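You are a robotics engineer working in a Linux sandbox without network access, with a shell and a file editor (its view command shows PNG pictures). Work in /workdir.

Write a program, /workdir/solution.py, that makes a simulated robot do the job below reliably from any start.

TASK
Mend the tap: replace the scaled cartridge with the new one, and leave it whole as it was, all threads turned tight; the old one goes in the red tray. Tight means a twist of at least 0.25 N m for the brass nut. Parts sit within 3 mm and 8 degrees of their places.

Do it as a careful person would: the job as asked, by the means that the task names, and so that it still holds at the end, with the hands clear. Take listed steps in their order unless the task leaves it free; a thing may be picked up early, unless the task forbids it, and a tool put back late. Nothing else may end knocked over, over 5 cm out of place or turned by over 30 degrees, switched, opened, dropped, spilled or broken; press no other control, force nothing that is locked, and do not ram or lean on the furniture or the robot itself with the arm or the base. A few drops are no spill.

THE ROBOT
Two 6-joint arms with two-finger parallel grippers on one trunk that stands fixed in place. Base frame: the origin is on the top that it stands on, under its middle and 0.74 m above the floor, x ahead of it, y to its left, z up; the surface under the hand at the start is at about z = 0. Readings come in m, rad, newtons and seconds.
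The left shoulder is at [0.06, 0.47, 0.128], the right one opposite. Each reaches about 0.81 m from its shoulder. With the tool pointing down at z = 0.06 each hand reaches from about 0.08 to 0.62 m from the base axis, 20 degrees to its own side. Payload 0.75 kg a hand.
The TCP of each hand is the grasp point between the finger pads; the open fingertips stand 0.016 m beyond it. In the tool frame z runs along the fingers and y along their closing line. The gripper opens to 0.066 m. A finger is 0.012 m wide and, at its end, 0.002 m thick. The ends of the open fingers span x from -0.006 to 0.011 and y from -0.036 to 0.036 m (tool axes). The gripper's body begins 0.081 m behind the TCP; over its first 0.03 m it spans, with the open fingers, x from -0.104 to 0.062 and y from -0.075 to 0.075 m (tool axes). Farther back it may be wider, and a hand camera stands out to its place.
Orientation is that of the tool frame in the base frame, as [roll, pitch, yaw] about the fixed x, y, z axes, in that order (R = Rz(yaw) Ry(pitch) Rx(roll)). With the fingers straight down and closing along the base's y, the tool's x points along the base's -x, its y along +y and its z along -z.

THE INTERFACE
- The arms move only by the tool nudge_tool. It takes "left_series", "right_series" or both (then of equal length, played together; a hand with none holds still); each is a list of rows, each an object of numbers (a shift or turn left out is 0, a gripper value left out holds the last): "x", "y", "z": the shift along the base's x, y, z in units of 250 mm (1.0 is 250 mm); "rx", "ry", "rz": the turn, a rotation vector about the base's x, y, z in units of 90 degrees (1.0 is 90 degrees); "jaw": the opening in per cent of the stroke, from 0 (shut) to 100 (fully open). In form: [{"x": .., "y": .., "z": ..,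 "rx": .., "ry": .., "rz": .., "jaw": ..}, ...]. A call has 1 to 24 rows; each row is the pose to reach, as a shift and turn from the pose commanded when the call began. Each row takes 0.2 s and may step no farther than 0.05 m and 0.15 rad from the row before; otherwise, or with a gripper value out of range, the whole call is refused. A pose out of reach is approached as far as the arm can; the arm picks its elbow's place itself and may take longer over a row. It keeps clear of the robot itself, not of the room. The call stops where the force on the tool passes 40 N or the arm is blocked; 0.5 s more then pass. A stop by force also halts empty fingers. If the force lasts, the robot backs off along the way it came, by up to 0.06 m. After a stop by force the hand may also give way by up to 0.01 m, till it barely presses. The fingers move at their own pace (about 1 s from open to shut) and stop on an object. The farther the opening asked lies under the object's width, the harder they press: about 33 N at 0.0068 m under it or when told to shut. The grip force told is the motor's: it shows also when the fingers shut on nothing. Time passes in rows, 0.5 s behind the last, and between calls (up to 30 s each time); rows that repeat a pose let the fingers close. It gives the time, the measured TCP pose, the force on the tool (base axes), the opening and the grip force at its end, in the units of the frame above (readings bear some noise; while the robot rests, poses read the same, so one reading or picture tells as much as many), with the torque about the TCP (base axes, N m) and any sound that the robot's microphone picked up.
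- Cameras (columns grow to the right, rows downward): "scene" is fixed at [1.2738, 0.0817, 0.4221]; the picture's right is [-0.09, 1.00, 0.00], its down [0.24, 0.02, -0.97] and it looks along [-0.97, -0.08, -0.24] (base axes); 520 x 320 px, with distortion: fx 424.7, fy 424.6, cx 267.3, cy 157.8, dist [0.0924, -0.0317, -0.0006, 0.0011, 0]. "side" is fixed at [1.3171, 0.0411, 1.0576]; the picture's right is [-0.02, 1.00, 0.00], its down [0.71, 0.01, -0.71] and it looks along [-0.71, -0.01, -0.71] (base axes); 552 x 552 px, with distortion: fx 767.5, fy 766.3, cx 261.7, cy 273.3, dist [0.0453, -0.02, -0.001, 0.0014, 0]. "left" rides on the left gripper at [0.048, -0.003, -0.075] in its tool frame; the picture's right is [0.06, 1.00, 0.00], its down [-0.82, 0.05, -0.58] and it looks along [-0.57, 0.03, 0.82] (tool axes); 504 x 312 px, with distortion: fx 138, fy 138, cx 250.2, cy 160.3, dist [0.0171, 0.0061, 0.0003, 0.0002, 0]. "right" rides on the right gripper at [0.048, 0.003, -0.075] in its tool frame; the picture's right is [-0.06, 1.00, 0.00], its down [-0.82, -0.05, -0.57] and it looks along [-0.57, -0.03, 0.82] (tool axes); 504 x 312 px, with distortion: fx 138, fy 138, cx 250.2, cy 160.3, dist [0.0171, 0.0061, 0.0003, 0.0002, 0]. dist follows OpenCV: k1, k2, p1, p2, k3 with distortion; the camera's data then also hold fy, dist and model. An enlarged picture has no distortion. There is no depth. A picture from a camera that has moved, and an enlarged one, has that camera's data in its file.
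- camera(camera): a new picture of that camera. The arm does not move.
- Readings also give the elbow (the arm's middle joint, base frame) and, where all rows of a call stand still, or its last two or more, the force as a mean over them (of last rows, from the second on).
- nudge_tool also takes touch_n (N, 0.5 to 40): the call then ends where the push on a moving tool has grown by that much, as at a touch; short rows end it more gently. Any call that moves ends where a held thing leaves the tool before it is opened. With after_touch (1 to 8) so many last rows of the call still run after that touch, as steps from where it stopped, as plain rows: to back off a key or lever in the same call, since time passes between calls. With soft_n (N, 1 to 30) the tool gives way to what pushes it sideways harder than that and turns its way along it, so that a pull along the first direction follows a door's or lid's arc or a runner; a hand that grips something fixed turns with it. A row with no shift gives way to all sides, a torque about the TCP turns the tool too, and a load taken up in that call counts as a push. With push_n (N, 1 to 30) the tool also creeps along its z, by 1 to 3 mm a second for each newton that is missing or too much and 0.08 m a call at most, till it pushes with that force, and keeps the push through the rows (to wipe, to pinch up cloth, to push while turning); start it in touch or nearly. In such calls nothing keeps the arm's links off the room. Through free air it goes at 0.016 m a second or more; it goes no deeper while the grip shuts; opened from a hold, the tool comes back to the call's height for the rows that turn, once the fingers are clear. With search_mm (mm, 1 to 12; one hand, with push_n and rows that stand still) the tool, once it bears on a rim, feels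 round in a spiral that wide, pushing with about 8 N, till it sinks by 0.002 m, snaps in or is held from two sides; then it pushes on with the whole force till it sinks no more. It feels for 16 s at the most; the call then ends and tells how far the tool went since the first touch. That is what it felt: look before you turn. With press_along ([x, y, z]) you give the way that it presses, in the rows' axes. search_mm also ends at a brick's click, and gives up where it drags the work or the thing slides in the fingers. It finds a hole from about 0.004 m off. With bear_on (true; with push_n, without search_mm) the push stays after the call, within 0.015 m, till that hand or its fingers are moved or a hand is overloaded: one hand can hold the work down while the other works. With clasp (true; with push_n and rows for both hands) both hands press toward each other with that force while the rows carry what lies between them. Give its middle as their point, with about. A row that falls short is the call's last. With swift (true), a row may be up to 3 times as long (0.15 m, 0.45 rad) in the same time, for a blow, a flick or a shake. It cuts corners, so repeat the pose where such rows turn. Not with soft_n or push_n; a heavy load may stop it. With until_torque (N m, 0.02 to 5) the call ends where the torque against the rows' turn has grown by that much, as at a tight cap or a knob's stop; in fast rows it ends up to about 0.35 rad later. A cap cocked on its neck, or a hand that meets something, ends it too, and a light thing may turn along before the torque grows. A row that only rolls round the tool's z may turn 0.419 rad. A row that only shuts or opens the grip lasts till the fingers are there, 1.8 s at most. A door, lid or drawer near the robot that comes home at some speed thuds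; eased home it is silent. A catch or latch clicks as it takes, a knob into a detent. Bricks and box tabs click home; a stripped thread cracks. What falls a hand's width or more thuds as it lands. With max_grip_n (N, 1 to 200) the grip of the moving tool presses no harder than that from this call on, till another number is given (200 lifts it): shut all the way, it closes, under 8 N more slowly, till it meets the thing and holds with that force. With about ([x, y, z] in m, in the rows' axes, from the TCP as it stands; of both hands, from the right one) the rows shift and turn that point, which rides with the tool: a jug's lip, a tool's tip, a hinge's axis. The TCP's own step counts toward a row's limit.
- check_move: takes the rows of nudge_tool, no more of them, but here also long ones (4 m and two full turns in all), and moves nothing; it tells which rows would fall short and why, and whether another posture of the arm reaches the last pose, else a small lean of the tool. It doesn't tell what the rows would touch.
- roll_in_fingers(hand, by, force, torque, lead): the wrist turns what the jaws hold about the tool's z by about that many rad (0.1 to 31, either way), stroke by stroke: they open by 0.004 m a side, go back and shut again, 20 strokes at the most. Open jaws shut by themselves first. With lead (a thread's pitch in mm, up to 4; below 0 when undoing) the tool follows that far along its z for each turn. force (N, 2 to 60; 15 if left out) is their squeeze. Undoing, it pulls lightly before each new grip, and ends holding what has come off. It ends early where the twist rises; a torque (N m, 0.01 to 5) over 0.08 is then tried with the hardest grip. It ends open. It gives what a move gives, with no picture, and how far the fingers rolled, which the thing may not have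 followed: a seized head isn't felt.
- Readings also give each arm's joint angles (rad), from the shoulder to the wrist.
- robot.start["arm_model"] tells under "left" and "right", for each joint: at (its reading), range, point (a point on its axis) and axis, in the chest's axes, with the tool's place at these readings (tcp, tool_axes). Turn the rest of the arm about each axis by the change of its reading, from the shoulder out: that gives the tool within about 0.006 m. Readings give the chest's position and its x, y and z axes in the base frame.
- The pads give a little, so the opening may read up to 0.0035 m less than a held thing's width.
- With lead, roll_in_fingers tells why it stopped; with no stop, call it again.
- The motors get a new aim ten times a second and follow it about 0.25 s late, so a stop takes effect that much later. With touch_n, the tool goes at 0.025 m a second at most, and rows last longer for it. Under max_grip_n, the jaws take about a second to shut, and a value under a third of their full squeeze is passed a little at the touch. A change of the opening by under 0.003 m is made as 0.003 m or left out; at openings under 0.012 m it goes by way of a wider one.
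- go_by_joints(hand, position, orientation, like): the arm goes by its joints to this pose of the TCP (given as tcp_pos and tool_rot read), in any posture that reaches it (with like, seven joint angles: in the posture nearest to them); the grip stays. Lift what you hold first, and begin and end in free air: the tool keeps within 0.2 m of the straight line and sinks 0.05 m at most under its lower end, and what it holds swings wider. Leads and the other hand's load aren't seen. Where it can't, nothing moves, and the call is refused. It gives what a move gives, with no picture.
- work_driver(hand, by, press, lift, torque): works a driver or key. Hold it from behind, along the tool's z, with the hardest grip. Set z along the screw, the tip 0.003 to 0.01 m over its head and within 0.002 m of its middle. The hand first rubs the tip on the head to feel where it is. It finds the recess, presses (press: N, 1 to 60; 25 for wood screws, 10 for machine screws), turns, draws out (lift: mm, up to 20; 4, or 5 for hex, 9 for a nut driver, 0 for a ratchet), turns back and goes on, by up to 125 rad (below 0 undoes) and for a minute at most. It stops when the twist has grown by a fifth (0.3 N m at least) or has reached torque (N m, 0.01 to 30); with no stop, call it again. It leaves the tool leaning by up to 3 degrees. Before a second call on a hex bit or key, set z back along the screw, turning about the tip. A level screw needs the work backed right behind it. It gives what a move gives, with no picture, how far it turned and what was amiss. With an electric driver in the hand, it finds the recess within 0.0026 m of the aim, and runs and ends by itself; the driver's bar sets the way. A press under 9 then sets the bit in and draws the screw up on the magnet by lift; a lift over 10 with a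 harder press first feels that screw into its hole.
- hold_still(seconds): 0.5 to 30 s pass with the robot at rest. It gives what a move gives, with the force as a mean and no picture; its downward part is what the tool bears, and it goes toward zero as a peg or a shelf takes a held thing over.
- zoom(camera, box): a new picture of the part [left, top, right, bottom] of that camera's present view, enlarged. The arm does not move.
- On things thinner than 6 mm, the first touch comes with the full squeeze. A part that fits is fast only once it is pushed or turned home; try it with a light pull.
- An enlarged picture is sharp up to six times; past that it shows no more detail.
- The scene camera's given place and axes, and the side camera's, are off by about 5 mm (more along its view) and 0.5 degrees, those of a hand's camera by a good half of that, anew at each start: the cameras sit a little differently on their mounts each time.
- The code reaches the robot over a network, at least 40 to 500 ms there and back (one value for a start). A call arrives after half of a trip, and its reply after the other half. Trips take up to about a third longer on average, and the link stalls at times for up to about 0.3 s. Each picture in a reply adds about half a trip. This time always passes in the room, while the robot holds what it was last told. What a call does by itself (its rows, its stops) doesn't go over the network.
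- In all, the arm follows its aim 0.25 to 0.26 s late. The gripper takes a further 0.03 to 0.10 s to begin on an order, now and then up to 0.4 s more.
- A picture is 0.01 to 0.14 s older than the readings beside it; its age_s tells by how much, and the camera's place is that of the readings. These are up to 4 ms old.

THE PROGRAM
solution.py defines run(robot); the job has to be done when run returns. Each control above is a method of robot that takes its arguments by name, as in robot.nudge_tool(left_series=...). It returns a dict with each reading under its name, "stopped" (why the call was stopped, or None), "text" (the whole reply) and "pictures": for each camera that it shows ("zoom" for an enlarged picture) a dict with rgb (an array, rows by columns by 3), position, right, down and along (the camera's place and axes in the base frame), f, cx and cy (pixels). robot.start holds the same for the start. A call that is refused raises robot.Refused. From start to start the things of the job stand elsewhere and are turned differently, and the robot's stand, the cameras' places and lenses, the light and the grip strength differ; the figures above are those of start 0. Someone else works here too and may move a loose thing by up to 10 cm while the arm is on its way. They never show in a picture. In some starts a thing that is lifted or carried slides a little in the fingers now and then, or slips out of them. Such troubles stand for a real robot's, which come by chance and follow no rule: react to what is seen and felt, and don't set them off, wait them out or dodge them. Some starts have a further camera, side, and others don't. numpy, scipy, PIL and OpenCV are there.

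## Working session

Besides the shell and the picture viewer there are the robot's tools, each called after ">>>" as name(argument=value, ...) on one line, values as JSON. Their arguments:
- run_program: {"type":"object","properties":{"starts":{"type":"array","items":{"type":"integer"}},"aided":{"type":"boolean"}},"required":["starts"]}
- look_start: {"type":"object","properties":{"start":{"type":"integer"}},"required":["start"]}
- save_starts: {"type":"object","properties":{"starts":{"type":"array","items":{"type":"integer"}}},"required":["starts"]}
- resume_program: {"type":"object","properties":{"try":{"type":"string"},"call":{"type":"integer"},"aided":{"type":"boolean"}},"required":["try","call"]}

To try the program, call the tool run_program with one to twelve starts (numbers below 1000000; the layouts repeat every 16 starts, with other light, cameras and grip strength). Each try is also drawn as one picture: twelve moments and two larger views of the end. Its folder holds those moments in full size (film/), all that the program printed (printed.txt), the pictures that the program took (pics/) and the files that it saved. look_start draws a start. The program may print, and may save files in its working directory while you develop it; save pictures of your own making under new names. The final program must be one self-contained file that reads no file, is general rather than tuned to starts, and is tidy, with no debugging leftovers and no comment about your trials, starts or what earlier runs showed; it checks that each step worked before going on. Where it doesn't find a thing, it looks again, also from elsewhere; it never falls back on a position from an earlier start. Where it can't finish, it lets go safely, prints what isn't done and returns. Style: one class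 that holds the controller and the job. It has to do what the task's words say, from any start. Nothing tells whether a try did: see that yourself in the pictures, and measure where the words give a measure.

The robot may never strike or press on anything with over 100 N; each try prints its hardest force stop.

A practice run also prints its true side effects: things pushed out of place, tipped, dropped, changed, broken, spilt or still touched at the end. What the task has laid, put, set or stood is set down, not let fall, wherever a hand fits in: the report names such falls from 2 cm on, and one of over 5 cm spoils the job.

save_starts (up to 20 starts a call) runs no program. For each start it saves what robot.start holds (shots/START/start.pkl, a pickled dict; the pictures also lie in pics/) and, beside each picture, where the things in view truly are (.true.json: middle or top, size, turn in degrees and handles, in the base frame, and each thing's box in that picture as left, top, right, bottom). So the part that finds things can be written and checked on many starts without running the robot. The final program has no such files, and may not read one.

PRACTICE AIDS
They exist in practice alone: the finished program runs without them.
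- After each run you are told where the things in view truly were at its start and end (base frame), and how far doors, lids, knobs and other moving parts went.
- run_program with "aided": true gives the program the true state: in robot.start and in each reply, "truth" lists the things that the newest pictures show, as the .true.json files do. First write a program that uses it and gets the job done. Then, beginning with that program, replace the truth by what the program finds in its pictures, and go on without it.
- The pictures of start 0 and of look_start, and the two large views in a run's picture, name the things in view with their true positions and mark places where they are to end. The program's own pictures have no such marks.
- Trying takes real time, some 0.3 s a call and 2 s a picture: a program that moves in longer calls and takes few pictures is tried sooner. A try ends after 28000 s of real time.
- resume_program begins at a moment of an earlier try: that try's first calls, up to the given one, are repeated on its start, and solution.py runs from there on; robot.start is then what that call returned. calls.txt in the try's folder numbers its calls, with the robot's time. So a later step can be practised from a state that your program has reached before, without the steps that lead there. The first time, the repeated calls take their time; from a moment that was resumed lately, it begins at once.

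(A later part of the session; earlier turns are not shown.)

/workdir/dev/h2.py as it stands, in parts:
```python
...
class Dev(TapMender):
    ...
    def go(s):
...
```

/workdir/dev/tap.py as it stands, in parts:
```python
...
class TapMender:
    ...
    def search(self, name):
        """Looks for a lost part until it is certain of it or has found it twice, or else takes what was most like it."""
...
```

```bash
cd /workdir && cat src/6_job.py
```

```text
    # ---- Handling ----

    def lookout(self, point, height, roll):
        """Goes as near as it can to look at a point from that height, the hand turned by about roll from its bearing."""
        back, rise, turn, lean = grid(np.arange(0.02, 0.5, 0.02), [0, 0.05, 0.1], roll * np.array([1, 0.75, 0.5, 0]), [0, 0.2, 0.4]).T
        heading = self.bearing(self.hand, point) + turn
        tools = down(vector(point[0] - back * np.cos(heading), point[1] - back * np.sin(heading), height + rise), heading, lean)
        ease = self.ease(self.hand, tools)
        screened = self.clearance(np.linspace(point, tools[:, :3, 3], 12)[1:], self.things()).min(0) < 0
        merit = 2 + 6 * ease - back - 2 * rise - 0.15 * np.abs(turn - roll) - 0.5 * screened
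        with suppress(Retry):
            self.travel(tools[np.where(ease > 0, merit, ease).argmax()], JAW)

    def survey(self):
        """Finds the work place, and has the hand that will work there learn where it truly is."""
        pics = [self.picture(camera, self.shots[camera]) for camera in self.fixed_cameras]
        if not self.find_work_place(pics):
            pics = [self.look(camera) for camera in self.fixed_cameras]
            if not any(self.find_work_place(few) for few in [pics] + [[pic] for pic in pics]):
                raise GiveUp("the mat with the tap isn't seen")
        self.find_leaflet(pics)
        tap = self.where("plate")[:3, 3]
        self.worker, helper = sorted(self.arms, key=lambda hand: length(self.shoulder(hand) - tap))
        self.use(helper)
        self.use(self.worker)
        self.find_leaflet(pics + self.get_bearings())
        self.lost[NEW] = put(self.where("mat"), [0.05, 0, 0])

    def get_bearings(self):
        """Looks at the work place from well above, with the wrist rolled three ways."""
        pics = []
        for height, roll in ((0.27, 0), (0.25, 1.2), (0.23, -1.2)):
            self.lookout(self.where("plate")[:3, 3], height, roll)
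            pics.append(self.look(self.hand))
            self.register(pics[-1], (10, 5, 3) if roll else (25, 14, 7, 4, 3))
        return pics

    def take_over(self, hand):
        """Goes on with that hand, which first gets its bearings if it hasn't yet."""
        self.use(hand)
        if np.sqrt(self.cov[AT[hand], AT[hand]][0, 0]) > 0.01:
            self.get_bearings()

    def close_on(self, name, grasp):
        """Brings the fingers around a part, shuts them and takes it as held."""
        source, planned = self.pose_of(name), inv(grasp.tool)
        self.set_jaw(opening_for(grasp.width))
        self.settle(source @ grasp.tool)
        self.set_jaw(0)
        if abs(self.opening() - grasp.width) > 0.0025:
            self.set_jaw(opening_for(max(self.opening(), grasp.width)))
            self.move(self.hover(self.tool(), self.top_of(name), grasp.width))
            raise Retry(f"the fingers didn't get the {self.lose(name) if name in self.loose else name}")
        self.hold = nudged(planned, gap(planned, inv(self.tool()) @ source) * [1, 0, 1, 0, 1, 0])
        self.held, self.held_width = name, self.opening()
        self.loose.pop(name, None)

    def pull_to(self, goal):
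        """Slowly lifts what the fingers grip toward the goal; tells whether it came along freely."""
        self.move(goal, 0.003, touching=True)
        return length(gap(self.tool(), goal)[:3]) < 0.003 or self.now[self.hand + "_contact_force"][2] > -10

    def let_go(self):
        """Opens the fingers where the part stands, and draws the hand back off it."""
        self.relax()
        top, self.held = self.top_of(self.held), None
        self.set_jaw(opening_for(self.held_width))
        self.move(self.hover(self.tool(), top + 0.012, self.held_width))
        self.set_jaw(JAW)

    def pick_up(self, name, grasp):
        """Takes a loose part, after making sure of its place from close by."""
        def ease():
            return self.ease(self.hand, (self.loose[name] @ grasp.tool)[None], opening_for(grasp.width), [name], True)[0]

        planned = min(ease(), 0)
        for height in (0.02, 0.005):
            self.travel(self.hover(self.loose[name] @ grasp.tool, self.top_of(name) + height, grasp.width), JAW)
            self.locate(name)
            if ease() < planned - 0.003:
                raise Retry(f"the {name} is to be taken another way")
        if self.room_around(name, self.loose[name]) < 0.003:
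            self.doubt("plate", 0.002, 0.03)
        self.close_on(name, grasp)
        start = self.tool()
        if not self.pull_to(pose(p=self.way_out(name)) @ start):
            self.move(start)
            if name == "nut" and length(self.pose_of(name)[:3, 3] - self.seat(name)[:3, 3]) < 0.012:
                self.on_tap[name] = np.eye(4)
            else:
                self.loose[name] = self.pose_of(name)
            self.let_go()
            raise Retry(f"the {name} is caught")
        self.measure_hold()

    def set_down(self):
        """Sets the held part down on the best berth, and looks how it has come to rest."""
        name = self.held
        for _ in range(3):
            target, hold = self.berth(), self.hold
            self.travel(self.eased(lifted(target, 0.012) @ inv(hold)))
            self.see()
            self.measure_hold()
            if length(gap(hold, self.hold)[3:]) < 0.12 and (name != OLD or self.room_around(name, target) > 0.002):
                break
        if self.move(self.eased(lifted(target, -0.002) @ inv(self.hold), -0.003), 0.006, touching=True):
            raise Retry(f"the {name} met something on its way down")
        self.loose[name] = target
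        self.let_go()
        if target[2, 2] < 0.99:
            self.search(self.lose(name))
        else:
            self.locate(name)

    def shift(self, name):
        """Sets a loose part where it belongs for now, or else one step nearer to that."""
        hand, grasp = self.way_to_berth(name, self.arms, self.loose[name], grasps(name))
        self.take_over(hand)
        self.pick_up(name, grasp)
        self.set_down()

    def in_tray(self, name):
        """Whether a loose part rests in the tray, by a new look at the tray from above."""
        self.take_over(self.worker)
        for roll in (0, 0.9, -0.9):
            self.lookout(self.where("tray")[:3, 3], 0.2, roll)
            if rating([self.see()], LOOKS["tray"], self.where("tray")[None], 0) > 0.65:
                there = put(inv(self.where("tray")) @ self.loose[name], shape(name))
                return (np.abs(there[:, :2]) < np.array(BOXES["tray"][:2]) / 2).all() and there[:, 2].min() < TRAY_FLOOR + 0.005
        raise Retry("the tray isn't seen")

    def stow(self, name):
        """Sees to it that the old cartridge is in the tray, or that another part stands ready for the working hand."""
        for _ in range(6):
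            if self.in_tray(name) if name == OLD else self.stands(name) and self.way_to_tap(name):
                return
            self.shift(name)
        raise GiveUp(f"the {name} can't be set in its place")

    def reach_onto_tap(self, name, grasp):
        """Brings the open fingers to just above a part on the tap, and notes how high it sits at first."""
        self.take_over(self.worker)
        self.travel(self.hover(self.pose_of(name) @ grasp.tool, self.top_of(name) + 0.015, JAW), JAW)
        self.see()
        if name not in self.heights:
            score, T = self.seen_on_tap(name)
            self.heights[name] = score, T[2, 3]
        self.move(self.hover(self.pose_of(name) @ grasp.tool, self.top_of(name), JAW))
        self.see()

    def draw_off(self, name):
        """Pulls the held part straight up until it is clear of the tap."""
        start = self.tool()
        rise = PARTS[name].entry + 0.005 - self.pose_of(name)[2, 3]
        for extra in (0, 0.012, 0.024, 0.036):
            free = self.pull_to(self.raised(start, start[2, 3] + rise + extra))
            risen = self.tool()[2, 3] - start[2, 3] > rise - 0.004
            if risen:
                break
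        self.doubt("plate", 0.001, 0.01)
        if not (free and risen):
            self.move(start, 0.008, touching=True)
            self.let_go()
            raise Retry(f"the {name} doesn't come off")
        del self.on_tap[name]
        self.measure_hold()

    def over_tap(self, yaw, z, dx=0.0, dy=0.0):
        """The tool pose that puts the held part at that height over the tap's axis, so turned."""
        return self.where("plate") @ flat(dx, dy, yaw, z) @ inv(self.hold)

    def line_up(self, name):
        """Brings the held part just over the tap; gives its turn there."""
        merit, entry = self.best_target(self.hand, name, Grasp(inv(self.hold), self.held_width), *self.entries(name))
        yaw = yaw_of(inv(self.where("plate")) @ entry)
        if merit > -0.004:
            self.travel(entry @ inv(self.hold))
        for _ in range(2):
            self.see()
            self.measure_hold()
            tool = self.over_tap(yaw, entry[2, 3])
            if self.ease(self.hand, tool[None], self.held_width) < -0.004:
                raise Retry(f"the {name} has swung in the fingers")
            self.settle(tool)
        return yaw

    def lower(self, yaw):
        """Lowers the held part toward its seat a little at a time, circling where it rests on a rim.
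        Gives how far above its seat it stays."""
        def height():
            return self.pose_of(self.held)[2, 3]

        def caught(z):
            """High up, where there is no rim to rest on, the hand may just trail."""
            return height() - max(z, rest) > (0.0025 if height() < rest + 0.028 else 0.012)

        rest = PARTS[self.held].seat + THREAD_LENGTH * (self.held == "nut")
        ring = np.vstack([circle(0.0015, 0, 8), circle(0.003, 0, 12), [[0, 0, 0]]])[:, :2]
        for z in np.linspace(height(), rest - 0.003, int((height() - rest) / 0.007) + 3)[1:]:
            self.move(self.over_tap(yaw, z), 0.006, touching=True)
            if caught(z):
                q = self.joints(self.hand)
                self.follow([self.joints_for(self.over_tap(yaw, z, *offset), q) for offset in ring], touching=True)
                if caught(z):
                    break
        self.relax()
        return height() - rest

    # ---- The nut ----

    def nut_grasp(self, roll):
        plate, (point, width, _) = self.where("plate"), PARTS["nut"].grips[0]
        heading = self.bearing(self.worker, plate[:3, 3]) - yaw_of(plate) + roll
        return Grasp(down(point + THREAD_LENGTH / 2 * UP, heading), width)

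    def grip_nut(self, roll):
        """With the fingers over or around the nut, rolls the wrist there, centres them and shuts them."""
        self.spin(roll - self.roll())
        self.doubt("plate", 0.001, 0.01)
        self.see()
        self.settle(self.seat("nut") @ self.nut_grasp(roll).tool)
        self.set_jaw(0)
        if abs(self.opening() - self.nut_grasp(roll).width) > 0.0025:
            self.set_jaw(JAW)
            raise Retry("the fingers didn't get the nut")

    def release_nut(self):
        self.relax()
        self.set_jaw(JAW)
        if not self.tied:
            self.tie()

    def undo_nut(self):
        """Turns the nut stroke by stroke until a light pull lifts it."""
        self.reach_onto_tap("nut", self.nut_grasp(0))
        for stroke in range(9):
            self.grip_nut(-ROLL_LIMIT)
            self.spin(2 * ROLL_LIMIT)
            if (stroke + 1) * 2 * ROLL_LIMIT > THREAD_TURNS * TURN:
                before = self.tool()
                if self.pull_to(lifted(before, 0.008)):
                    self.settle(before)
                    self.release_nut()
                    self.on_tap["nut"] = flat(0, 0, 0, THREAD_LENGTH)
                    return
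            self.release_nut()
        raise GiveUp("the nut doesn't come undone")

    def tighten_nut(self):
        """Turns the nut down until the twist rises, and again from a new grip to be sure. If it
        hasn't run down its whole thread by then, it comes off to be set on anew."""
        if "nut" not in self.on_tap:
            self.put_on("nut")
        self.reach_onto_tap("nut", self.nut_grasp(0))
        stopped = tight = False
        while not tight and self.nut_turned < 3 * THREAD_TURNS * TURN:
            self.grip_nut(ROLL_LIMIT)
            start, again = self.roll(), stopped
            stopped = bool(self.spin(-2 * ROLL_LIMIT, 0.1 if again else 0.25, until_torque=TIGHT))
            stroke = start - self.roll()
            self.nut_turned += stroke
            tight = stopped and again and stroke < 0.5
            self.release_nut()
        self.move(self.hover(self.tool(), self.top_of("nut") + 0.015, JAW))
        if not tight or self.nut_turned < 0.87 * THREAD_TURNS * TURN:
            self.nut_turned = 0.0
            self.take_off("nut")
            raise Retry("the nut didn't run down its thread")

    # ---- The steps of the job ----

    def take_off(self, name):
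        """Lifts a part off the tap and sets it down: the old cartridge in the tray, the others on the mat."""
        if name in self.on_tap:
            if name == "nut":
                self.undo_nut()
            grasp = self.way_to_berth(name, [self.worker], self.entries(name)[0][0], grasps(name, True))[1]
            self.reach_onto_tap(name, grasp)
            self.close_on(name, grasp)
            self.draw_off(name)
            self.set_down()
        self.stow(name)

    def put_on(self, name):
        """Carries a loose part to the tap, sets it on its seat and looks whether it sits right."""
        if name not in self.on_tap:
            if not self.way_to_tap(name):
                self.stow(name)
            self.take_over(self.worker)
            self.pick_up(name, self.way_to_tap(name))
            self.sounds = ""
            for _ in range(3):
                yaw = self.line_up(name)
                if self.lower(yaw) < {NEW: 0.008, "nut": 0.003}.get(name, 0.005):
                    break
                self.move(self.over_tap(yaw, PARTS[name].entry + 0.005))
            else:
                raise Retry(f"the {name} doesn't go onto its seat")
            self.on_tap[name] = flat(0, 0, yaw if PARTS[name].period else 0)
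            self.let_go()
            self.doubt("plate", 0.001, 0.01)
        self.see()
        rise = self.rise_of(name)
        if rise > PARTS[name].leeway:
            if name == NEW and rise < 0.007:
                self.wrong_yaw = yaw_of(self.on_tap[name])
            self.loose[name] = lifted(self.pose_of(name), rise)
            del self.on_tap[name]
            raise Retry(f"the {name} sits too high")

    def push_lever_home(self):
        """Presses the corner of the shut fingers on the middle of the lever's hub until it snaps onto the stem."""
        if "lever" not in self.on_tap:
            self.put_on("lever")

        def tool():
            top = put(self.seat("lever"), HUB_TOP * UP)
            return down(top, self.bearing(self.hand, top), 0.15) @ pose(p=[-0.005, 0, -PAD])

        for force in (24, 30, 36):
            if "snap" not in self.sounds:
                self.travel(lifted(tool(), 0.015))
                self.see()
                self.set_jaw(0)
                self.settle(lifted(tool(), 0.005))
                self.move(tool(), touching=True)
                self.bear_down(force)
                self.move(self.raised(self.tool(), tool()[2, 3] + 0.02))
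        if "snap" not in self.sounds:
            self.take_off("lever")
            raise Retry("the lever didn't snap on")

    def attempt(self, step, *args):
        """Runs a step, and begins it again, from a safe state, when it goes amiss."""
        for _ in range(15):
            try:
                if self.worker:
                    self.find_leaflet([self.look(camera) for camera in self.fixed_cameras])
                self.free_hand()
                for name in list(self.lost):
                    self.search(name)
                return step(*args)
            except Retry as trouble:
                print(f"{trouble}; trying again")
        raise GiveUp("it went amiss too often")

    def free_hand(self):
        """Sets down whatever the hand still holds."""
        if self.held in self.on_tap:
            self.let_go()
        elif self.held:
            self.set_down()

    def steps(self):
        return [("find the tap", self.survey),
                ("have the new cartridge at hand", self.stow, NEW),
                ("take the lever off", self.take_off, "lever"),
                ("take the dome off", self.take_off, "dome"),
                ("take the nut off", self.take_off, "nut"),
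                ("put the old cartridge in the tray", self.take_off, OLD),
                ("fit the new cartridge", self.put_on, NEW),
                ("put the nut on", self.put_on, "nut"),
                ("tighten the nut", self.tighten_nut),
                ("put the dome on", self.put_on, "dome"),
                ("put the lever on", self.put_on, "lever"),
                ("press the lever home", self.push_lever_home),
                ("take the hands away", self.stand_aside)]

    def mend(self):
        steps = self.steps()
        try:
            while steps:
                self.attempt(*steps[0][1:])
                steps.pop(0)
            print("The tap is mended.")
        except GiveUp as reason:
            print(f"Stopped: {reason}. Not done: {', '.join(step[0] for step in steps)}.")
            with suppress(Retry, GiveUp):
                self.free_hand()
            with suppress(Retry):
                if self.hand:
                    self.stand_aside()


def run(robot):
    TapMender(robot).mend()
```

```bash
cd /workdir && cat > solution.py <<'E'
import sys; sys.path.insert(0,'/workdir/dev')
from h2 import *
def run(robot): Dev(robot).go()
E
ls runs/050_start310/pics | sed -n '150,302p' | tr '\n' ' '
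```

```text
222_zoom.png 227_right.json 227_right.png 228_zoom.json 228_zoom.png 244_right.json 244_right.png 245_zoom.json 245_zoom.png 246_scene.json 246_scene.png 247_side.json 247_side.png 249_right.json 249_right.png 250_zoom.json 250_zoom.png 252_right.json 252_right.png 253_zoom.json 253_zoom.png 260_zoom.json 260_zoom.png 264_right.json 264_right.png 265_zoom.json 265_zoom.png 267_right.json 267_right.png 268_zoom.json 268_zoom.png 281_right.json 281_right.png 282_zoom.json 282_zoom.png 283_scene.json 283_scene.png 284_side.json 284_side.png 287_right.json 287_right.png 288_zoom.json 288_zoom.png 290_right.json 290_right.png 291_zoom.json 291_zoom.png 299_zoom.json 299_zoom.png 302_right.json 302_right.png 303_zoom.json 303_zoom.png 307_right.json 307_right.png 308_zoom.json 308_zoom.png 323_right.json 323_right.png 324_zoom.json 324_zoom.png 325_scene.json 325_scene.png 326_side.json 326_side.png 328_right.json 328_right.png 330_right.json 330_right.png 332_right.json 332_right.png 342_right.json 342_right.png 350_right.json 350_right.png 359_right.json 359_right.png 369_right.json 369_right.png 372_scene.json 372_scene.png 373_side.json 373_side.png 377_right.json 377_right.png 379_right.json 379_right.png 381_right.json 381_right.png 389_right.json 389_right.png 398_scene.json 398_scene.png 399_side.json 399_side.png 403_right.json 403_right.png 404_zoom.json 404_zoom.png 406_right.json 406_right.png 407_zoom.json 407_zoom.png 412_zoom.json 412_zoom.png 416_right.json 416_right.png 417_zoom.json 417_zoom.png 419_right.json 419_right.png 420_zoom.json 420_zoom.png 435_right.json 435_right.png 436_zoom.json 436_zoom.png 437_scene.json 437_scene.png 438_side.json 438_side.png 441_right.json 441_right.png 442_zoom.json 442_zoom.png 444_right.json 444_right.png 445_zoom.json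 445_zoom.png 452_zoom.json 452_zoom.png 455_right.json 455_right.png 456_zoom.json 456_zoom.png 458_right.json 458_right.png 459_zoom.json 459_zoom.png 470_right.json 470_right.png 471_zoom.json 471_zoom.png 472_scene.json 472_scene.png 473_side.json 473_side.png 475_right.json 475_right.png 482_scene.json 482_scene.png 483_side.json 483_side.png 
```

```bash
cd /workdir && cat > solution.py <<'E'
def run(robot):
    print(robot.start.get('text'))
    print([ (t['name'],t.get('centre'),t.get('yaw'),t.get('tilt')) for t in robot.start.get('truth') or [] if 'ta' in t['name'] or 'nut' in t['name']])
    r=robot.camera(camera='side'); print([ (t['name'],t.get('centre'),t.get('yaw'),t.get('tilt')) for t in r.get('truth') or [] if 'ta' in t['name'] or 'nut' in t['name']])
E
cd runs/050_start310/pics && python -c "
import cv2,numpy as np
ims=[cv2.imread(f) for f in ['332_right.png','342_right.png','350_right.png','359_right.png','369_right.png','377_right.png']]
cv2.imwrite('/workdir/dev/v.png',np.vstack([np.hstack(ims[:3]),np.hstack(ims[3:])]))"; sed -n '/def move/,/def relax/p' /workdir/src/3_arm.py | head -120
```

```text
    def move(self, goal, step=0.015, touching=False):
        """Goes straight to the goal, slowing toward its end."""
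        start, path = self.tool(), [self.joints(self.hand)]
        way = gap(start, goal)
        count = int(max(length(way[:3]) / step, length(way[3:]) / 0.08)) + 1
        for share in np.sin(np.linspace(0, np.pi / 2, count + 1)[1:]):
            path.append(self.joints_for(nudged(start, way * share), path[-1]))
        return self.follow(path[1:], touching=touching)

    def relax(self):
```

>>> resume_program(try="050_start310", call=326, aided=true)

```text
start 310: the program ran to its end; ended at 512 s after 1 calls; force stops 0; side effects: tp ring is still touched; picture: runs/051_start310/film.png
truly, at the start (base frame, m): new cartridge middle [0.426, 0.054, 0.039], turned 103.0 degrees; cover dome middle [0.262, -0.099, 0.104], turned 45.0 degrees; tap lever middle [0.287, -0.073, 0.14], turned 45.0 degrees; red tray top [0.12, -0.205, 0.012], turned 45.0 degrees; tap body middle [0.281, -0.079, 0.054], turned 45.0 degrees; blue work mat middle [0.276, -0.092, 0.004], turned 45.0 degrees; folded t-shirt middle [0.361, 0.675, 0.036], turned 46.0 degrees; red tray middle [0.12, -0.205, 0.018], turned 45.0 degrees; folded t-shirt middle [0.365, 0.667, 0.015], turned 44.0 degrees; pile board middle [0.366, 0.666, 0.003], turned 45.0 degrees; tap leaflet middle [0.21, 0.204, 0.133], turned 36.0 degrees
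truly, at the end (base frame, m): new cartridge middle [0.262, -0.099, 0.105], turned -135.0 degrees; cover dome middle [0.236, -0.233, 0.024], turned 15.0 degrees; brass nut middle [0.261, -0.099, 0.102], turned -129.0 degrees; tap lever middle [0.213, -0.307, 0.026], turned -15.0 degrees; scaled cartridge middle [0.123, -0.211, 0.043], turned 75.0 degrees; red tray top [0.121, -0.205, 0.012], turned 45.0 degrees; tap body middle [0.281, -0.079, 0.054], turned 45.0 degrees; blue work mat middle [0.276, -0.092, 0.004], turned 45.0 degrees; red tray middle [0.121, -0.205, 0.018], turned 45.0 degrees; tap leaflet middle [0.21, 0.204, 0.133], turned 36.0 degrees; green draining board middle [0.089, 0.004, -0.138], turned -45.0 degrees; wiring cover middle [0.283, -0.071, -0.309], turned -45.0 degrees; timer module middle [0.219, -0.109, -0.313], turned -45.0 degrees; folded t-shirt middle [0.361, 0.675, 0.036], turned 46.0 degrees
t: 511.7
left_tcp_pos: [0.2789, 0.3508, 0.3352]
left_tool_rot: [-3.138, 0.005, 2.639]
left_contact_force: [-0.1, 1.1, -0.3]
left_moment: [-0.02, -0.04, 0.0]
left_gripper_width: 0.0659
left_grasp_force: 0.0
left_joint angles: [0.496, -0.307, 0.0, 1.527, 0.003, 1.916, -0.005]
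left_elbow: [0.0299, 0.486, 0.4322]
right_tcp_pos: [0.2441, -0.0741, 0.1232]
right_tool_rot: [3.103, -0.066, 2.058]
right_contact_force: [-4.9, 2.8, 1.6]
right_moment: [0.13, -0.02, -0.01]
right_gripper_width: 0.0
right_grasp_force: 20.4
right_joint angles: [1.122, 0.257, 0.0, 1.587, 0.033, 1.227, 2.196]
right_elbow: [0.118, -0.3499, 0.4029]
right joints allow a turn about the tool's z of: [0.873, -5.236]
chest position: [0.0001, -0.0, 0.1279]
chest axes: [[1.0, 0.0, 0.0], [0.0, 1.0, 0.0], [0.0, 0.0, 1.0]]
stopped in row 11 (right hand): the held thing left the tool; the commanded pose is now the measured one
[('tap lever', [0.213, -0.307, 0.026], -15.0, 0), ('tap body', [0.281, -0.079, 0.054], 45.0, 0), ('tap leaflet', [0.21, 0.204, 0.133], 36.0, 0)]
[('brass nut', [0.261, -0.099, 0.102], -129.0, 0), ('tap lever', [0.213, -0.307, 0.026], -15.0, 0), ('tap body', [0.281, -0.079, 0.054], 45.0, 0), ('tap leaflet', [0.21, 0.204, 0.133], 36.0, 0)]
```

View /workdir/dev/v.png

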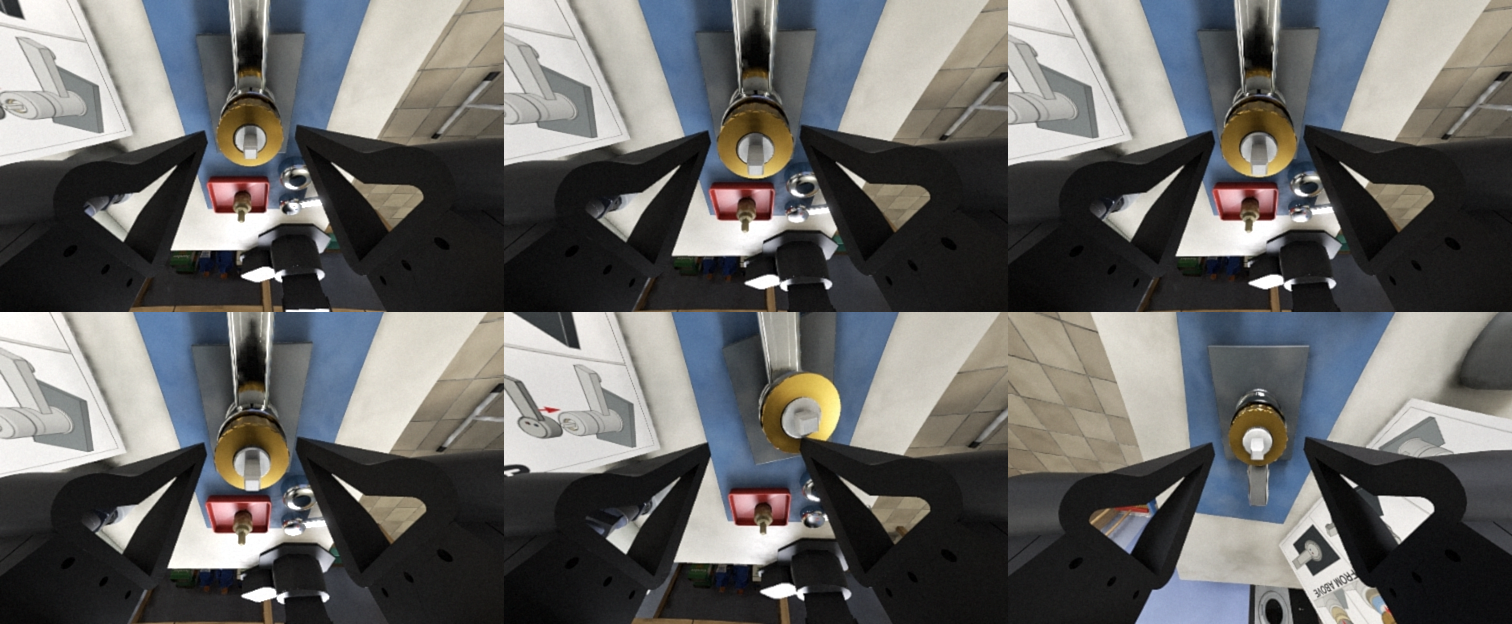

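```bash
cd /workdir && cat src/3_arm.py
```

```text
class TapMender:
    """Knows where the arms and the things are, moves the hands and does the job."""

    def __init__(self, robot):
        self.robot, self.now, self.sounds = robot, robot.start, ""
        self.arms = {hand: self.arm_geometry(hand) for hand in ("left", "right")}
        self.state = np.zeros(STATES)
        self.cov = np.diag(np.concatenate(list(SPREADS.values()))) ** 2
        self.shots = dict(robot.start["pictures"])
        self.fixed_cameras = [camera for camera in self.shots if camera not in self.arms]
        self.mount = {hand: inv(self.read_pose(hand)) @ self.given_pose(self.shots[hand]) for hand in self.arms}
        self.last_joints = {hand: self.joints(hand) for hand in self.arms}
        self.hand = self.worker = None
        self.aim, self.tied, self.bias = None, False, np.zeros((2, 6))
        self.on_tap = {name: np.eye(4) for name in (OLD, "nut", "dome", "lever")}  # poses on their seats
        self.loose, self.lost, self.heights = {}, {}, {}
        self.leaflet = flat(0, BOXES["mat"][1] / 2, 0)  # till it is seen, right at the mat's edge
        self.held, self.hold, self.held_width = None, None, 0.0
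        self.arm_radius, self.wrong_yaw, self.nut_turned = 0.026, None, 0.0

    def call(self, control, **args):
        try:
            reply = getattr(self.robot, control)(**args)
        except self.robot.Refused as refusal:
            raise Retry(f"{control} was refused: {refusal}")
        if "right_tcp_pos" in reply:
            self.now = reply
            self.sounds += "".join(line for line in reply["text"].splitlines() if line.startswith("heard"))
            if "leant on" in reply["text"]:
                self.arm_radius = min(self.arm_radius + 0.004, 0.034)
        return reply

    # ---- The arms ----

    def arm_geometry(self, hand):
        model = self.now["arm_model"][hand]
        chest = pose(np.array(self.now["chest axes"]).T, self.now["chest position"])
        live = np.flatnonzero(length(np.array(model["axis"])) > 0.5)
        return dict(live=live, at=np.array(model["at"])[live], points=put(chest, model["point"])[live],
                    axes=unit(np.array(model["axis"])[live] @ chest[:3, :3].T),
                    tool=chest @ rigid(model["tool_axes"], model["tcp"]))

    def shoulder(self, hand):
        return self.arms[hand]["points"][1]

    def forward(self, hand, q):
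        """The tool's pose and the joints' points and axes."""
        arm, T, points, axes = self.arms[hand], np.eye(4), [], []
        for point, axis, angle in zip(arm["points"], arm["axes"], q - arm["at"]):
            points.append(put(T, point))
            axes.append(T[:3, :3] @ axis)
            R = rot(axis * angle)
            T = T @ pose(R, point - R @ point)
        return T @ arm["tool"], np.array(points), np.array(axes)

    def inverse(self, hand, goal, q):
        """The joint angles near q that bring the tool to the goal, or None."""
        q = np.array(q, float)
        for _ in range(60):
            T, points, axes = self.forward(hand, q)
            error = gap(T, goal)
            if np.abs(error).max() < 2e-5:
                return np.r_[q[:5], (q[5] + np.pi) % TURN - np.pi]
            J = np.vstack([np.cross(axes, T[:3, 3] - points).T, axes.T])
            step = np.linalg.solve(J.T @ J + 1e-6 * np.eye(6), J.T @ error)
            q += step * min(1, 0.25 / np.abs(step[:5]).max(), 1 / np.abs(step).max())
        return None

    def read_pose(self, hand):
        return pose(Rotation.from_euler("xyz", self.now[hand + "_tool_rot"]).as_matrix(), self.now[hand + "_tcp_pos"])

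    def joints(self, hand):
        """The joints as read, to the finer resolution of the tool's reading."""
        q = np.array(self.now[hand + "_joint angles"])[self.arms[hand]["live"]]
        fine = self.inverse(hand, self.read_pose(hand), q)
        return q if fine is None or np.abs(fine - q).max() > 0.05 else fine

    def tool(self):
        """Where the hand in use truly is."""
        return self.forward(self.hand, self.joints(self.hand) + self.state[AT[self.hand]])[0]

    def opening(self):
        return self.now[self.hand + "_gripper_width"]

    def joints_for(self, goal, near):
        """What the joints will read when the hand in use is truly at the goal."""
        offsets = self.state[AT[self.hand]]
        q = self.inverse(self.hand, goal, near + offsets)
        if q is None or abs(q[3]) > TURN / 4:
            raise Retry("a pose is out of reach")
        return q - offsets

    # ---- Moving. The robot takes steps from the pose last commanded, which is kept as the aim. ----

    def nudge(self, steps, jaw=None, **how):
        """Plays rows of nudges from the aim; tells why the call was stopped, if it was."""
        rows = [dict(zip(("x", "y", "z", "rx", "ry", "rz"), map(float, step / np.repeat([0.25, np.pi / 2], 3))))
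                for step in steps]
        if jaw is not None:
            rows = [dict(row, jaw=100 * jaw / JAW) for row in rows]
        reply = self.call("nudge_tool", **{self.hand + "_series": rows}, **how)
        stop = reply["stopped"]
        if not stop:
            self.aim = nudged(self.aim, steps[-1])
        else:
            self.aim, self.tied = self.read_pose(self.hand) if "the measured one" in stop else self.resting_aim(), False
            if "left the tool" in stop:
                self.call("hold_still", seconds=1.5)
        if self.held and self.opening() < self.held_width - 0.004:
            raise Retry(f"the {self.lose(self.held)} slipped out of the fingers")
        if "out of reach" in reply["text"]:
            self.tie()
            raise Retry("the arm fell short")
        return stop

    def set_jaw(self, opening):
        self.nudge([np.zeros(6)], opening)

    def slack(self, q):
        points = self.forward(self.hand, q)[1]
        return SLACK + length((points[4] - points[1])[:2]) * SLACK_PER_M + self.bias

    def resting_aim(self):
        """The command under which the arm stays where it is."""
        q = self.joints(self.hand)
        return self.forward(self.hand, q + self.slack(q).mean(0))[0]

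    def tie(self):
        """Commands the present pose outright, so that the aim is known exactly again."""
        aim, like = self.resting_aim(), np.zeros(7)
        like[self.arms[self.hand]["live"]] = self.joints(self.hand)
        with suppress(Retry):
            stop = self.call("go_by_joints", hand=self.hand, position=aim[:3, 3].tolist(), like=like.tolist(),
                             orientation=Rotation.from_matrix(aim[:3, :3]).as_euler("xyz").tolist())["stopped"]
            self.aim, self.tied = aim, not stop

    def follow(self, path, jaw=None, touching=False):
        """Leads the joints along a path, allowing for their friction and sag. In free air it
        learns from where they stop, and leaves the command where they don't creep."""
        q = self.joints(self.hand)
        if np.abs(path[-1] - q)[:3].max() > 0.1:
            self.bias *= 0.3
        back, on = self.slack(q)
        aim = self.inverse(self.hand, self.aim, q)
        share = np.full(6, 0.5) if aim is None else ((aim - q - back) / (on - back)).clip(0, 1)
        aims = []
        for to in path:
            share, q = (share + (to - q) / 0.001).clip(0, 1), to
            back, on = self.slack(q)
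            aims.append(self.forward(self.hand, q + back + share * (on - back))[0])
        aims += [aims[-1], aims[-1], aims[-1] if touching else self.forward(self.hand, q + (back + on) / 2)[0]]
        rows = [self.aim]
        for aim in aims:
            step = gap(rows[-1], aim)
            parts = int(max(length(step[:3]) / 0.045, length(step[3:]) / 0.14)) + 1
            rows += list(nudged(rows[-1], np.linspace(0, step, parts + 1)[1:]))
        for part in np.array_split(rows[1:], (len(rows) + 20) // 22):
            stop = self.nudge([gap(self.aim, T) for T in part], jaw)
            if stop:
                return stop
        if not touching:
            self.bias += 0.5 * (q - self.joints(self.hand)).clip(-0.005, 0.005) * [share == 0, share == 1]
        return None

    def move(self, goal, step=0.015, touching=False):
        """Goes straight to the goal, slowing toward its end."""
        start, path = self.tool(), [self.joints(self.hand)]
        way = gap(start, goal)
        count = int(max(length(way[:3]) / step, length(way[3:]) / 0.08)) + 1
        for share in np.sin(np.linspace(0, np.pi / 2, count + 1)[1:]):
            path.append(self.joints_for(nudged(start, way * share), path[-1]))
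        return self.follow(path[1:], touching=touching)

    def relax(self):
        self.follow([self.joints(self.hand)])

    def settle(self, goal):
        for _ in range(3):
            error = gap(self.tool(), goal)
            if length(error[:2]) < 0.0007 and abs(error[2]) < 0.0015 and length(error[3:]) < 0.012:
                break
            if self.move(goal):
                raise Retry("the hand met something")

    def bear_down(self, force):
        """Presses straight down with about that force, then eases off."""
        q = self.joints(self.hand)
        T, points, axes = self.forward(self.hand, q)
        give = np.cross(axes, T[:3, 3] - points) @ (-force * UP) / STIFFNESS
        self.follow(np.linspace(q, q + give, 7)[1:], touching=True)
        self.relax()

    def roll(self):
        """The wrist's roll, anticlockwise as seen from above."""
        arm = self.arms[self.hand]
        return -self.joints(self.hand)[5] * np.sign(arm["axes"][5] @ arm["tool"][:3, 2])

    def spin(self, angle, step=0.4, **how):
        """Rolls the wrist alone, anticlockwise as seen from above."""
        calls = int(abs(angle) / step / 22) + 1
        shares = np.r_[np.linspace(0, 1, int(abs(angle) / step / calls) + 2)[1:], 1]
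        for _ in range(calls):
            stop = self.nudge(np.outer(shares, np.r_[0, 0, 0, -self.aim[:3, 2] * angle / calls]), **how)
            if stop:
                return stop
        return None

    def eased(self, T, room=0.002):
        """The pose T, leaning outward as far as the reach and the elbow ask for."""
        side, leans = unit(np.cross(T[:3, 3] - self.shoulder(self.hand), UP)), np.arange(0, 1, 0.01)
        poses = nudged(T, np.outer(leans, np.r_[0, 0, 0, side]))
        reach = self.posture(self.hand, poses)[3].clip(None, 0)
        return poses[(self.arm_room(self.hand, poses).clip(None, room) + reach - 0.02 * leans).argmax()]

    def raised(self, T, z):
        """The pose T lifted to the height z; it leans no sooner than it has to."""
        if z <= T[2, 3]:
            return T
        straight = lifted(T, z - T[2, 3])
        return nudged(straight, gap(straight, self.eased(straight)) * min((z - T[2, 3]) / 0.02, 1))

    def hover(self, T, z, width):
        """The pose T, at a part of that width, drawn back till the open hand is above the height z and under
        nothing: along the fingers, or aslant where the hand would brush something that way."""
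        slant, far = np.meshgrid([0, 0.4, -0.4, 0.8, -0.8], np.arange(0, 0.15, 0.002))
        poses = T @ pose(p=-far[..., None] * vector(np.sin(slant), 0, np.cos(slant)))
        P, on_the_way = put(poses, hand_points(JAW)), put(poses, hand_points(opening_for(width)))
        room = np.minimum(P[..., 2] - z, self.clearance(P) - 0.002).min(-1).clip(None, 0)
        wanted = 0.002 - 0.08 * hand_points(JAW)[:, 2].clip(-0.08, 0)
        passing = np.minimum.accumulate((self.clearance(on_the_way, overhang=True) - wanted).min(-1).clip(None, 0))
        return self.eased(poses.reshape(-1, 4, 4)[(room + 3 * passing - 0.02 * far - 0.002 * np.abs(slant)).argmax()])

    def travel(self, goal, jaw=None):
        """Goes to the goal; where the trunk or the leaflet is in the way, with the arm drawn in meanwhile."""
        if not self.tied:
            self.tie()
        margin, path = self.route(self.joints(self.hand), goal)
        if margin < -0.005:
            least, detour = np.inf, [self.joints(self.hand)]
            for stop in [self.drawn_in(self.bearing(self.hand, T[:3, 3])) for T in (self.tool(), goal)] + [goal]:
                room, leg = self.route(detour[-1], stop)
                least, detour = min(least, room), detour + leg
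            if least > margin + 0.004:
                margin, path = least, detour
        if margin < min(self.passage(self.tool()[None]), 0) - 0.015:
            raise Retry("no clear way")
        if self.follow(path, jaw):
            raise Retry("the arm was stopped on its way")

    def route(self, q, goal):
        """The margin and the joints' path of the way from q up, across and down to the goal, at the lowest
        height that clears everything."""
        offsets, best = self.state[AT[self.hand]], (-np.inf, [q])
        start = self.forward(self.hand, q + offsets)[0]
        for level in np.arange(min(start[2, 3], goal[2, 3]), 0.4, 0.02):
            with suppress(Retry):
                first = self.joints_for(self.raised(start, level), q)
                last = self.joints_for(self.raised(goal, level), first)
                count = int(np.abs((last - first) * [1, 1, 1, 0.5, 0.5, 0.5]).max() / 0.045) + 2
                across = first + np.outer(0.5 - 0.5 * np.cos(np.linspace(0, np.pi, count + 1)), last - first)
                margin = self.passage(np.array([self.forward(self.hand, q + offsets)[0] for q in across]))
                if margin > best[0]:
                    best = margin, self.shaft(start, level, first)[::-1] + list(across) + self.shaft(goal, level, last)
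                if margin > 0:
                    break
        return best

    def shaft(self, T, level, q):
        """The joints' path from the level, where they read q, straight down to the pose T."""
        path, drop = [q], level - T[2, 3]
        if drop <= 0:
            return []
        for share in np.linspace(0, np.pi, int(drop / 0.015) + 3)[1:]:
            path.append(self.joints_for(self.raised(T, T[2, 3] + drop * (0.5 + 0.5 * np.cos(share))), path[-1]))
        return path

    def use(self, hand):
        """Puts the hand in use aside and goes on with the other."""
        if hand != self.hand:
            if self.hand:
                self.stand_aside()
            self.hand, self.tied, self.bias = hand, False, np.zeros((2, 6))
            self.aim = self.resting_aim()

    def drawn_in(self, heading):
        """The pose of the hand held high and near its shoulder, toward that heading."""
        return down(vector(*(self.shoulder(self.hand) + 0.25 * vector(np.cos(heading), np.sin(heading), 0))[:2], 0.325), heading)

    def stand_aside(self):
        self.travel(self.drawn_in(-0.5 * np.sign(self.shoulder(self.hand)[1])), JAW)
```

```bash
cd /workdir/dev && cat > q6.py <<'E'
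import pickle,glob,sys,numpy as np
from tap import *
np.set_printoptions(precision=1,suppress=True,linewidth=200)
for f in sorted(sum([glob.glob(f'/workdir/runs/{r}_start*/full.txt') for r in sys.argv[1:]],[])):
    L=open(f).read().split('\n')
    try: i=[k for k,l in enumerate(L) if '===== tighten_nut' in l][0]
    except IndexError: continue
    j=[k for k,l in enumerate(L) if '===== put_on dome' in l]
    j=j[0] if j else len(L)
    out=[]
    for l in L[i:j]:
        if 'spin' in l:
            import re
            m=re.search(r'spin (\S+) \w \[(.*?)\].*F \[(.*?)\] Mz (\S+) w (\S+)',l)
            p=np.array(m[2].split(),float)
            out.append(f"{float(m[1]):.1f}/{np.hypot(*p[:2]):.0f}mm/{float(m[4]):.2f}/{float(m[5])*1e3:.1f}")
        elif 'STOP' in l: out.append('T' if 'torque' in l else 'STOP:'+l.split('STOP')[1][20:70])
    print(f.split('/')[-2],' '.join(out))
E
python q6.py 042 046 047
```

```text
042_start200 -5.7/1mm/0.04/48.6 -5.7/1mm/0.01/48.5 -5.7/1mm/0.04/48.8 T -2.7/1mm/-0.56/48.6 T -0.0/1mm/-0.25/48.6
042_start201 -5.7/0mm/0.06/48.9 -5.7/0mm/0.05/48.3 -5.7/0mm/0.06/49.0 T -4.9/1mm/-0.83/48.4 T -0.2/2mm/-0.36/48.3
042_start202 -5.7/1mm/0.06/48.4 -5.7/1mm/0.06/48.4 -5.7/1mm/0.07/49.1 T -4.6/9mm/0.02/47.5 T -0.0/2mm/-0.30/48.4
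042_start203 -5.7/1mm/0.05/48.6 -5.7/0mm/0.08/48.3 -5.7/1mm/0.06/49.0 T -2.2/0mm/-0.63/48.6 T -0.1/1mm/-0.56/49.0
042_start204 -5.7/1mm/0.03/48.4 -5.7/1mm/0.07/48.9 -5.7/1mm/0.05/48.4 T -2.5/1mm/-0.23/48.4 T -0.1/1mm/-0.39/48.9
042_start205 -5.7/0mm/0.04/48.5 -5.7/0mm/0.01/48.8 -5.7/0mm/0.06/48.5 T -2.6/1mm/-0.63/48.5 T -0.1/1mm/-0.56/49.6
042_start206 -5.7/1mm/0.10/48.8 -5.7/0mm/0.03/48.4 -5.7/1mm/0.04/48.8 T -2.5/1mm/-0.65/48.8 T -0.2/0mm/-0.36/48.8
042_start208 -5.7/0mm/0.02/48.3 -5.7/1mm/0.04/49.0 -5.7/1mm/0.03/48.3 -5.7/1mm/0.02/49.0 T -4.6/9mm/-0.27/47.7 T -0.1/1mm/-0.60/49.3
042_start210 -5.7/1mm/0.07/48.5 -5.7/1mm/0.05/49.0 -5.7/1mm/0.06/48.2 T -3.8/2mm/-0.38/48.5 T -0.2/1mm/-0.37/48.2
042_start213 -5.7/1mm/0.07/48.9 -5.7/0mm/0.06/48.1 -5.7/0mm/0.08/48.9 T -3.2/5mm/-0.73/48.6 T -0.1/1mm/-0.40/48.4
042_start214 -5.7/0mm/0.03/48.4 -5.7/0mm/0.02/48.8 -5.7/0mm/0.02/48.4 T -2.1/0mm/-0.25/48.8 T -0.2/0mm/-0.47/48.8
046_start211 -5.7/1mm/0.02/48.6 -5.7/1mm/0.07/48.3 -5.7/1mm/0.06/48.9 T -3.2/2mm/-0.39/48.9 T -0.1/1mm/-0.45/48.6
046_start212 -5.7/1mm/0.07/48.2 -5.7/1mm/0.10/49.0 -5.7/1mm/0.04/48.2 -5.7/1mm/0.07/49.0 T -2.1/2mm/-0.31/48.4 T -0.1/2mm/-0.46/48.2
046_start215 -5.7/1mm/0.05/48.3 -5.7/1mm/0.08/49.0 -5.7/1mm/0.04/48.3 T -4.3/5mm/-0.43/48.6 T -0.0/2mm/-0.28/48.6
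046_start216 -5.7/0mm/0.06/49.0 -5.7/0mm/0.04/48.4 -5.7/1mm/0.05/49.0 T -3.2/0mm/-0.66/48.6 T -0.1/1mm/-0.41/48.6
046_start217 -5.7/2mm/0.03/48.3 -5.7/2mm/0.07/48.5 -5.7/1mm/0.04/48.5 T -2.5/1mm/-0.71/48.3 T -0.1/1mm/-0.49/48.3
046_start218 -5.7/1mm/0.04/49.0 -5.7/1mm/0.04/48.4 -5.7/2mm/0.04/48.7 T -2.5/1mm/-0.52/48.4 T -0.1/1mm/-0.50/48.4
046_start219 -5.7/0mm/0.05/48.3 -5.7/0mm/0.03/48.6 -5.7/1mm/0.06/48.3 T -2.8/0mm/-0.50/48.3 T -0.1/0mm/-0.49/48.3
046_start220 -5.7/1mm/0.05/49.0 -5.7/0mm/0.08/48.1 -5.7/1mm/0.08/49.0 T -3.5/1mm/-0.50/48.8 T -0.0/1mm/-0.41/49.0
046_start222 -5.7/1mm/0.08/48.6 -5.7/1mm/0.03/48.4 -5.7/1mm/0.06/48.7 T -2.1/1mm/-0.65/48.6 T -0.1/1mm/-0.54/49.1
046_start223 -5.7/1mm/0.04/48.3 -5.7/1mm/0.08/48.9 -5.7/1mm/0.05/48.3 T -2.6/1mm/-0.45/48.7 T -0.0/4mm/-0.45/48.3
046_start229 -5.7/1mm/0.09/48.9 -5.7/0mm/0.04/48.3 -5.7/0mm/0.09/48.9 T -3.2/1mm/-0.37/48.6 T -0.1/1mm/-0.45/48.3
046_start230 -5.7/0mm/0.02/48.8 -5.7/0mm/0.05/48.1 -5.7/0mm/0.09/48.8 T -2.8/0mm/0.03/48.1 T -0.1/1mm/-0.55/48.5
047_start224 -5.7/0mm/-0.01/48.3 -5.7/0mm/0.06/49.0 -5.7/0mm/0.08/48.3 T -3.4/2mm/-0.34/48.5 T -0.2/0mm/-0.31/48.6
047_start225 -5.7/0mm/0.04/48.7 -5.7/1mm/0.08/48.5 -5.7/1mm/0.06/48.7 T -2.5/5mm/-0.64/48.0 T -0.1/0mm/-0.47/48.2
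047_start226 -5.7/0mm/-0.01/48.9 -5.7/1mm/0.06/48.3 -5.7/1mm/0.04/48.9 -5.7/0mm/0.05/48.3 T -2.7/1mm/-0.28/48.5 T -0.1/1mm/-0.50/48.3
047_start227 -5.7/2mm/0.04/48.3 -5.7/1mm/0.08/49.0 -5.7/1mm/0.06/48.3 T -3.3/1mm/-0.46/48.3 T -0.2/1mm/-0.30/48.6
047_start228 -5.7/1mm/0.04/48.4 -5.7/1mm/0.06/49.1 -5.7/1mm/0.03/48.4 T -3.1/5mm/-0.78/48.4 T -0.0/4mm/-0.40/48.8
047_start231 -5.7/1mm/0.06/48.9 -5.7/1mm/0.09/48.3 -5.7/1mm/0.06/48.7 T -2.2/5mm/-0.66/47.9 T -0.1/1mm/-0.48/48.3
047_start233 -5.7/1mm/0.06/48.2 -5.7/1mm/0.05/48.6 -5.7/1mm/0.10/48.6 T -2.2/1mm/-0.52/48.2 T -0.1/1mm/-0.49/49.3
047_start235 -5.7/1mm/0.07/48.2 -5.7/0mm/0.06/49.0 -5.7/1mm/0.05/48.2 T -2.4/1mm/-0.17/48.2 T -0.2/1mm/-0.39/48.2
047_start239 -5.7/1mm/0.03/48.2 -5.7/1mm/0.07/49.0 -5.7/1mm/0.08/48.2 T -5.2/2mm/-0.38/48.4 T -0.1/1mm/-0.43/48.7
047_start245 -5.7/0mm/0.08/48.5 -5.7/0mm/0.04/48.6 -5.7/0mm/0.08/48.6 T -3.3/1mm/-0.51/48.6 T -0.2/1mm/-0.40/48.3
047_start246 -5.7/0mm/0.06/48.3 -5.7/0mm/0.08/48.9 -5.7/0mm/0.06/48.3 T -2.2/0mm/-0.22/48.6 T -0.2/0mm/-0.49/48.9
```

>>> resume_program(try="050_start310", call=325, aided=true)

```text
start 310: the program ran to its end; ended at 509 s after 1 calls; force stops 0; side effects: tp ring is still touched; picture: runs/052_start310/film.png
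truly, at the start (base frame, m): new cartridge middle [0.426, 0.054, 0.039], turned 103.0 degrees; cover dome middle [0.262, -0.099, 0.104], turned 45.0 degrees; tap lever middle [0.287, -0.073, 0.14], turned 45.0 degrees; red tray top [0.12, -0.205, 0.012], turned 45.0 degrees; tap body middle [0.281, -0.079, 0.054], turned 45.0 degrees; blue work mat middle [0.276, -0.092, 0.004], turned 45.0 degrees; folded t-shirt middle [0.361, 0.675, 0.036], turned 46.0 degrees; red tray middle [0.12, -0.205, 0.018], turned 45.0 degrees; folded t-shirt middle [0.365, 0.667, 0.015], turned 44.0 degrees; pile board middle [0.366, 0.666, 0.003], turned 45.0 degrees; tap leaflet middle [0.21, 0.204, 0.133], turned 36.0 degrees
truly, at the end (base frame, m): new cartridge middle [0.262, -0.099, 0.105], turned -135.0 degrees; cover dome middle [0.236, -0.233, 0.024], turned 15.0 degrees; brass nut middle [0.262, -0.098, 0.102], turned -120.0 degrees; tap lever middle [0.213, -0.307, 0.026], turned -15.0 degrees; scaled cartridge middle [0.123, -0.211, 0.043], turned 75.0 degrees; red tray top [0.12, -0.205, 0.012], turned 45.0 degrees; tap body middle [0.282, -0.079, 0.054], turned 45.0 degrees; blue work mat middle [0.276, -0.092, 0.004], turned 45.0 degrees; red tray middle [0.12, -0.205, 0.018], turned 45.0 degrees; tap leaflet middle [0.21, 0.204, 0.133], turned 36.0 degrees; green draining board middle [0.089, 0.004, -0.138], turned -45.0 degrees; wiring cover middle [0.283, -0.071, -0.309], turned -45.0 degrees; timer module middle [0.219, -0.109, -0.313], turned -45.0 degrees; face disc middle [0.351, -0.17, -0.31], turned -45.0 degrees; folded t-shirt middle [0.361, 0.675, 0.036], turned 46.0 degrees
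t: 508.6
left_tcp_pos: [0.2788, 0.3508, 0.3352]
left_tool_rot: [-3.138, 0.005, 2.639]
left_contact_force: [-0.1, 1.1, -0.3]
left_moment: [-0.02, -0.04, 0.0]
left_gripper_width: 0.0659
left_grasp_force: 0.0
left_joint angles: [0.496, -0.307, 0.0, 1.527, 0.003, 1.916, -0.005]
left_elbow: [0.0299, 0.486, 0.4322]
right_tcp_pos: [0.2612, -0.0952, 0.1148]
right_tool_rot: [-3.128, 0.018, -2.075]
right_contact_force: [0.8, 0.3, 0.0]
right_moment: [0.11, 0.12, 0.36]
right_gripper_width: 0.0491
right_grasp_force: 32.9
right_joint angles: [1.084, 0.262, 0.0, 1.606, -0.014, 1.257, 0.021]
right_elbow: [0.123, -0.3509, 0.4019]
right joints allow a turn about the tool's z of: [2.967, -2.967]
chest position: [0.0001, -0.0, 0.1279]
chest axes: [[1.0, 0.0, 0.0], [0.0, 1.0, 0.0], [0.0, 0.0, 1.0]]
[('tap lever', [0.213, -0.307, 0.026], -15.0, 0), ('tap body', [0.282, -0.079, 0.054], 45.0, 0), ('tap leaflet', [0.21, 0.204, 0.133], 36.0, 0)]
[('brass nut', [0.262, -0.098, 0.102], -120.0, 0), ('tap lever', [0.213, -0.307, 0.026], -15.0, 0), ('tap body', [0.282, -0.079, 0.054], 45.0, 0), ('tap leaflet', [0.21, 0.204, 0.133], 36.0, 0)]
```

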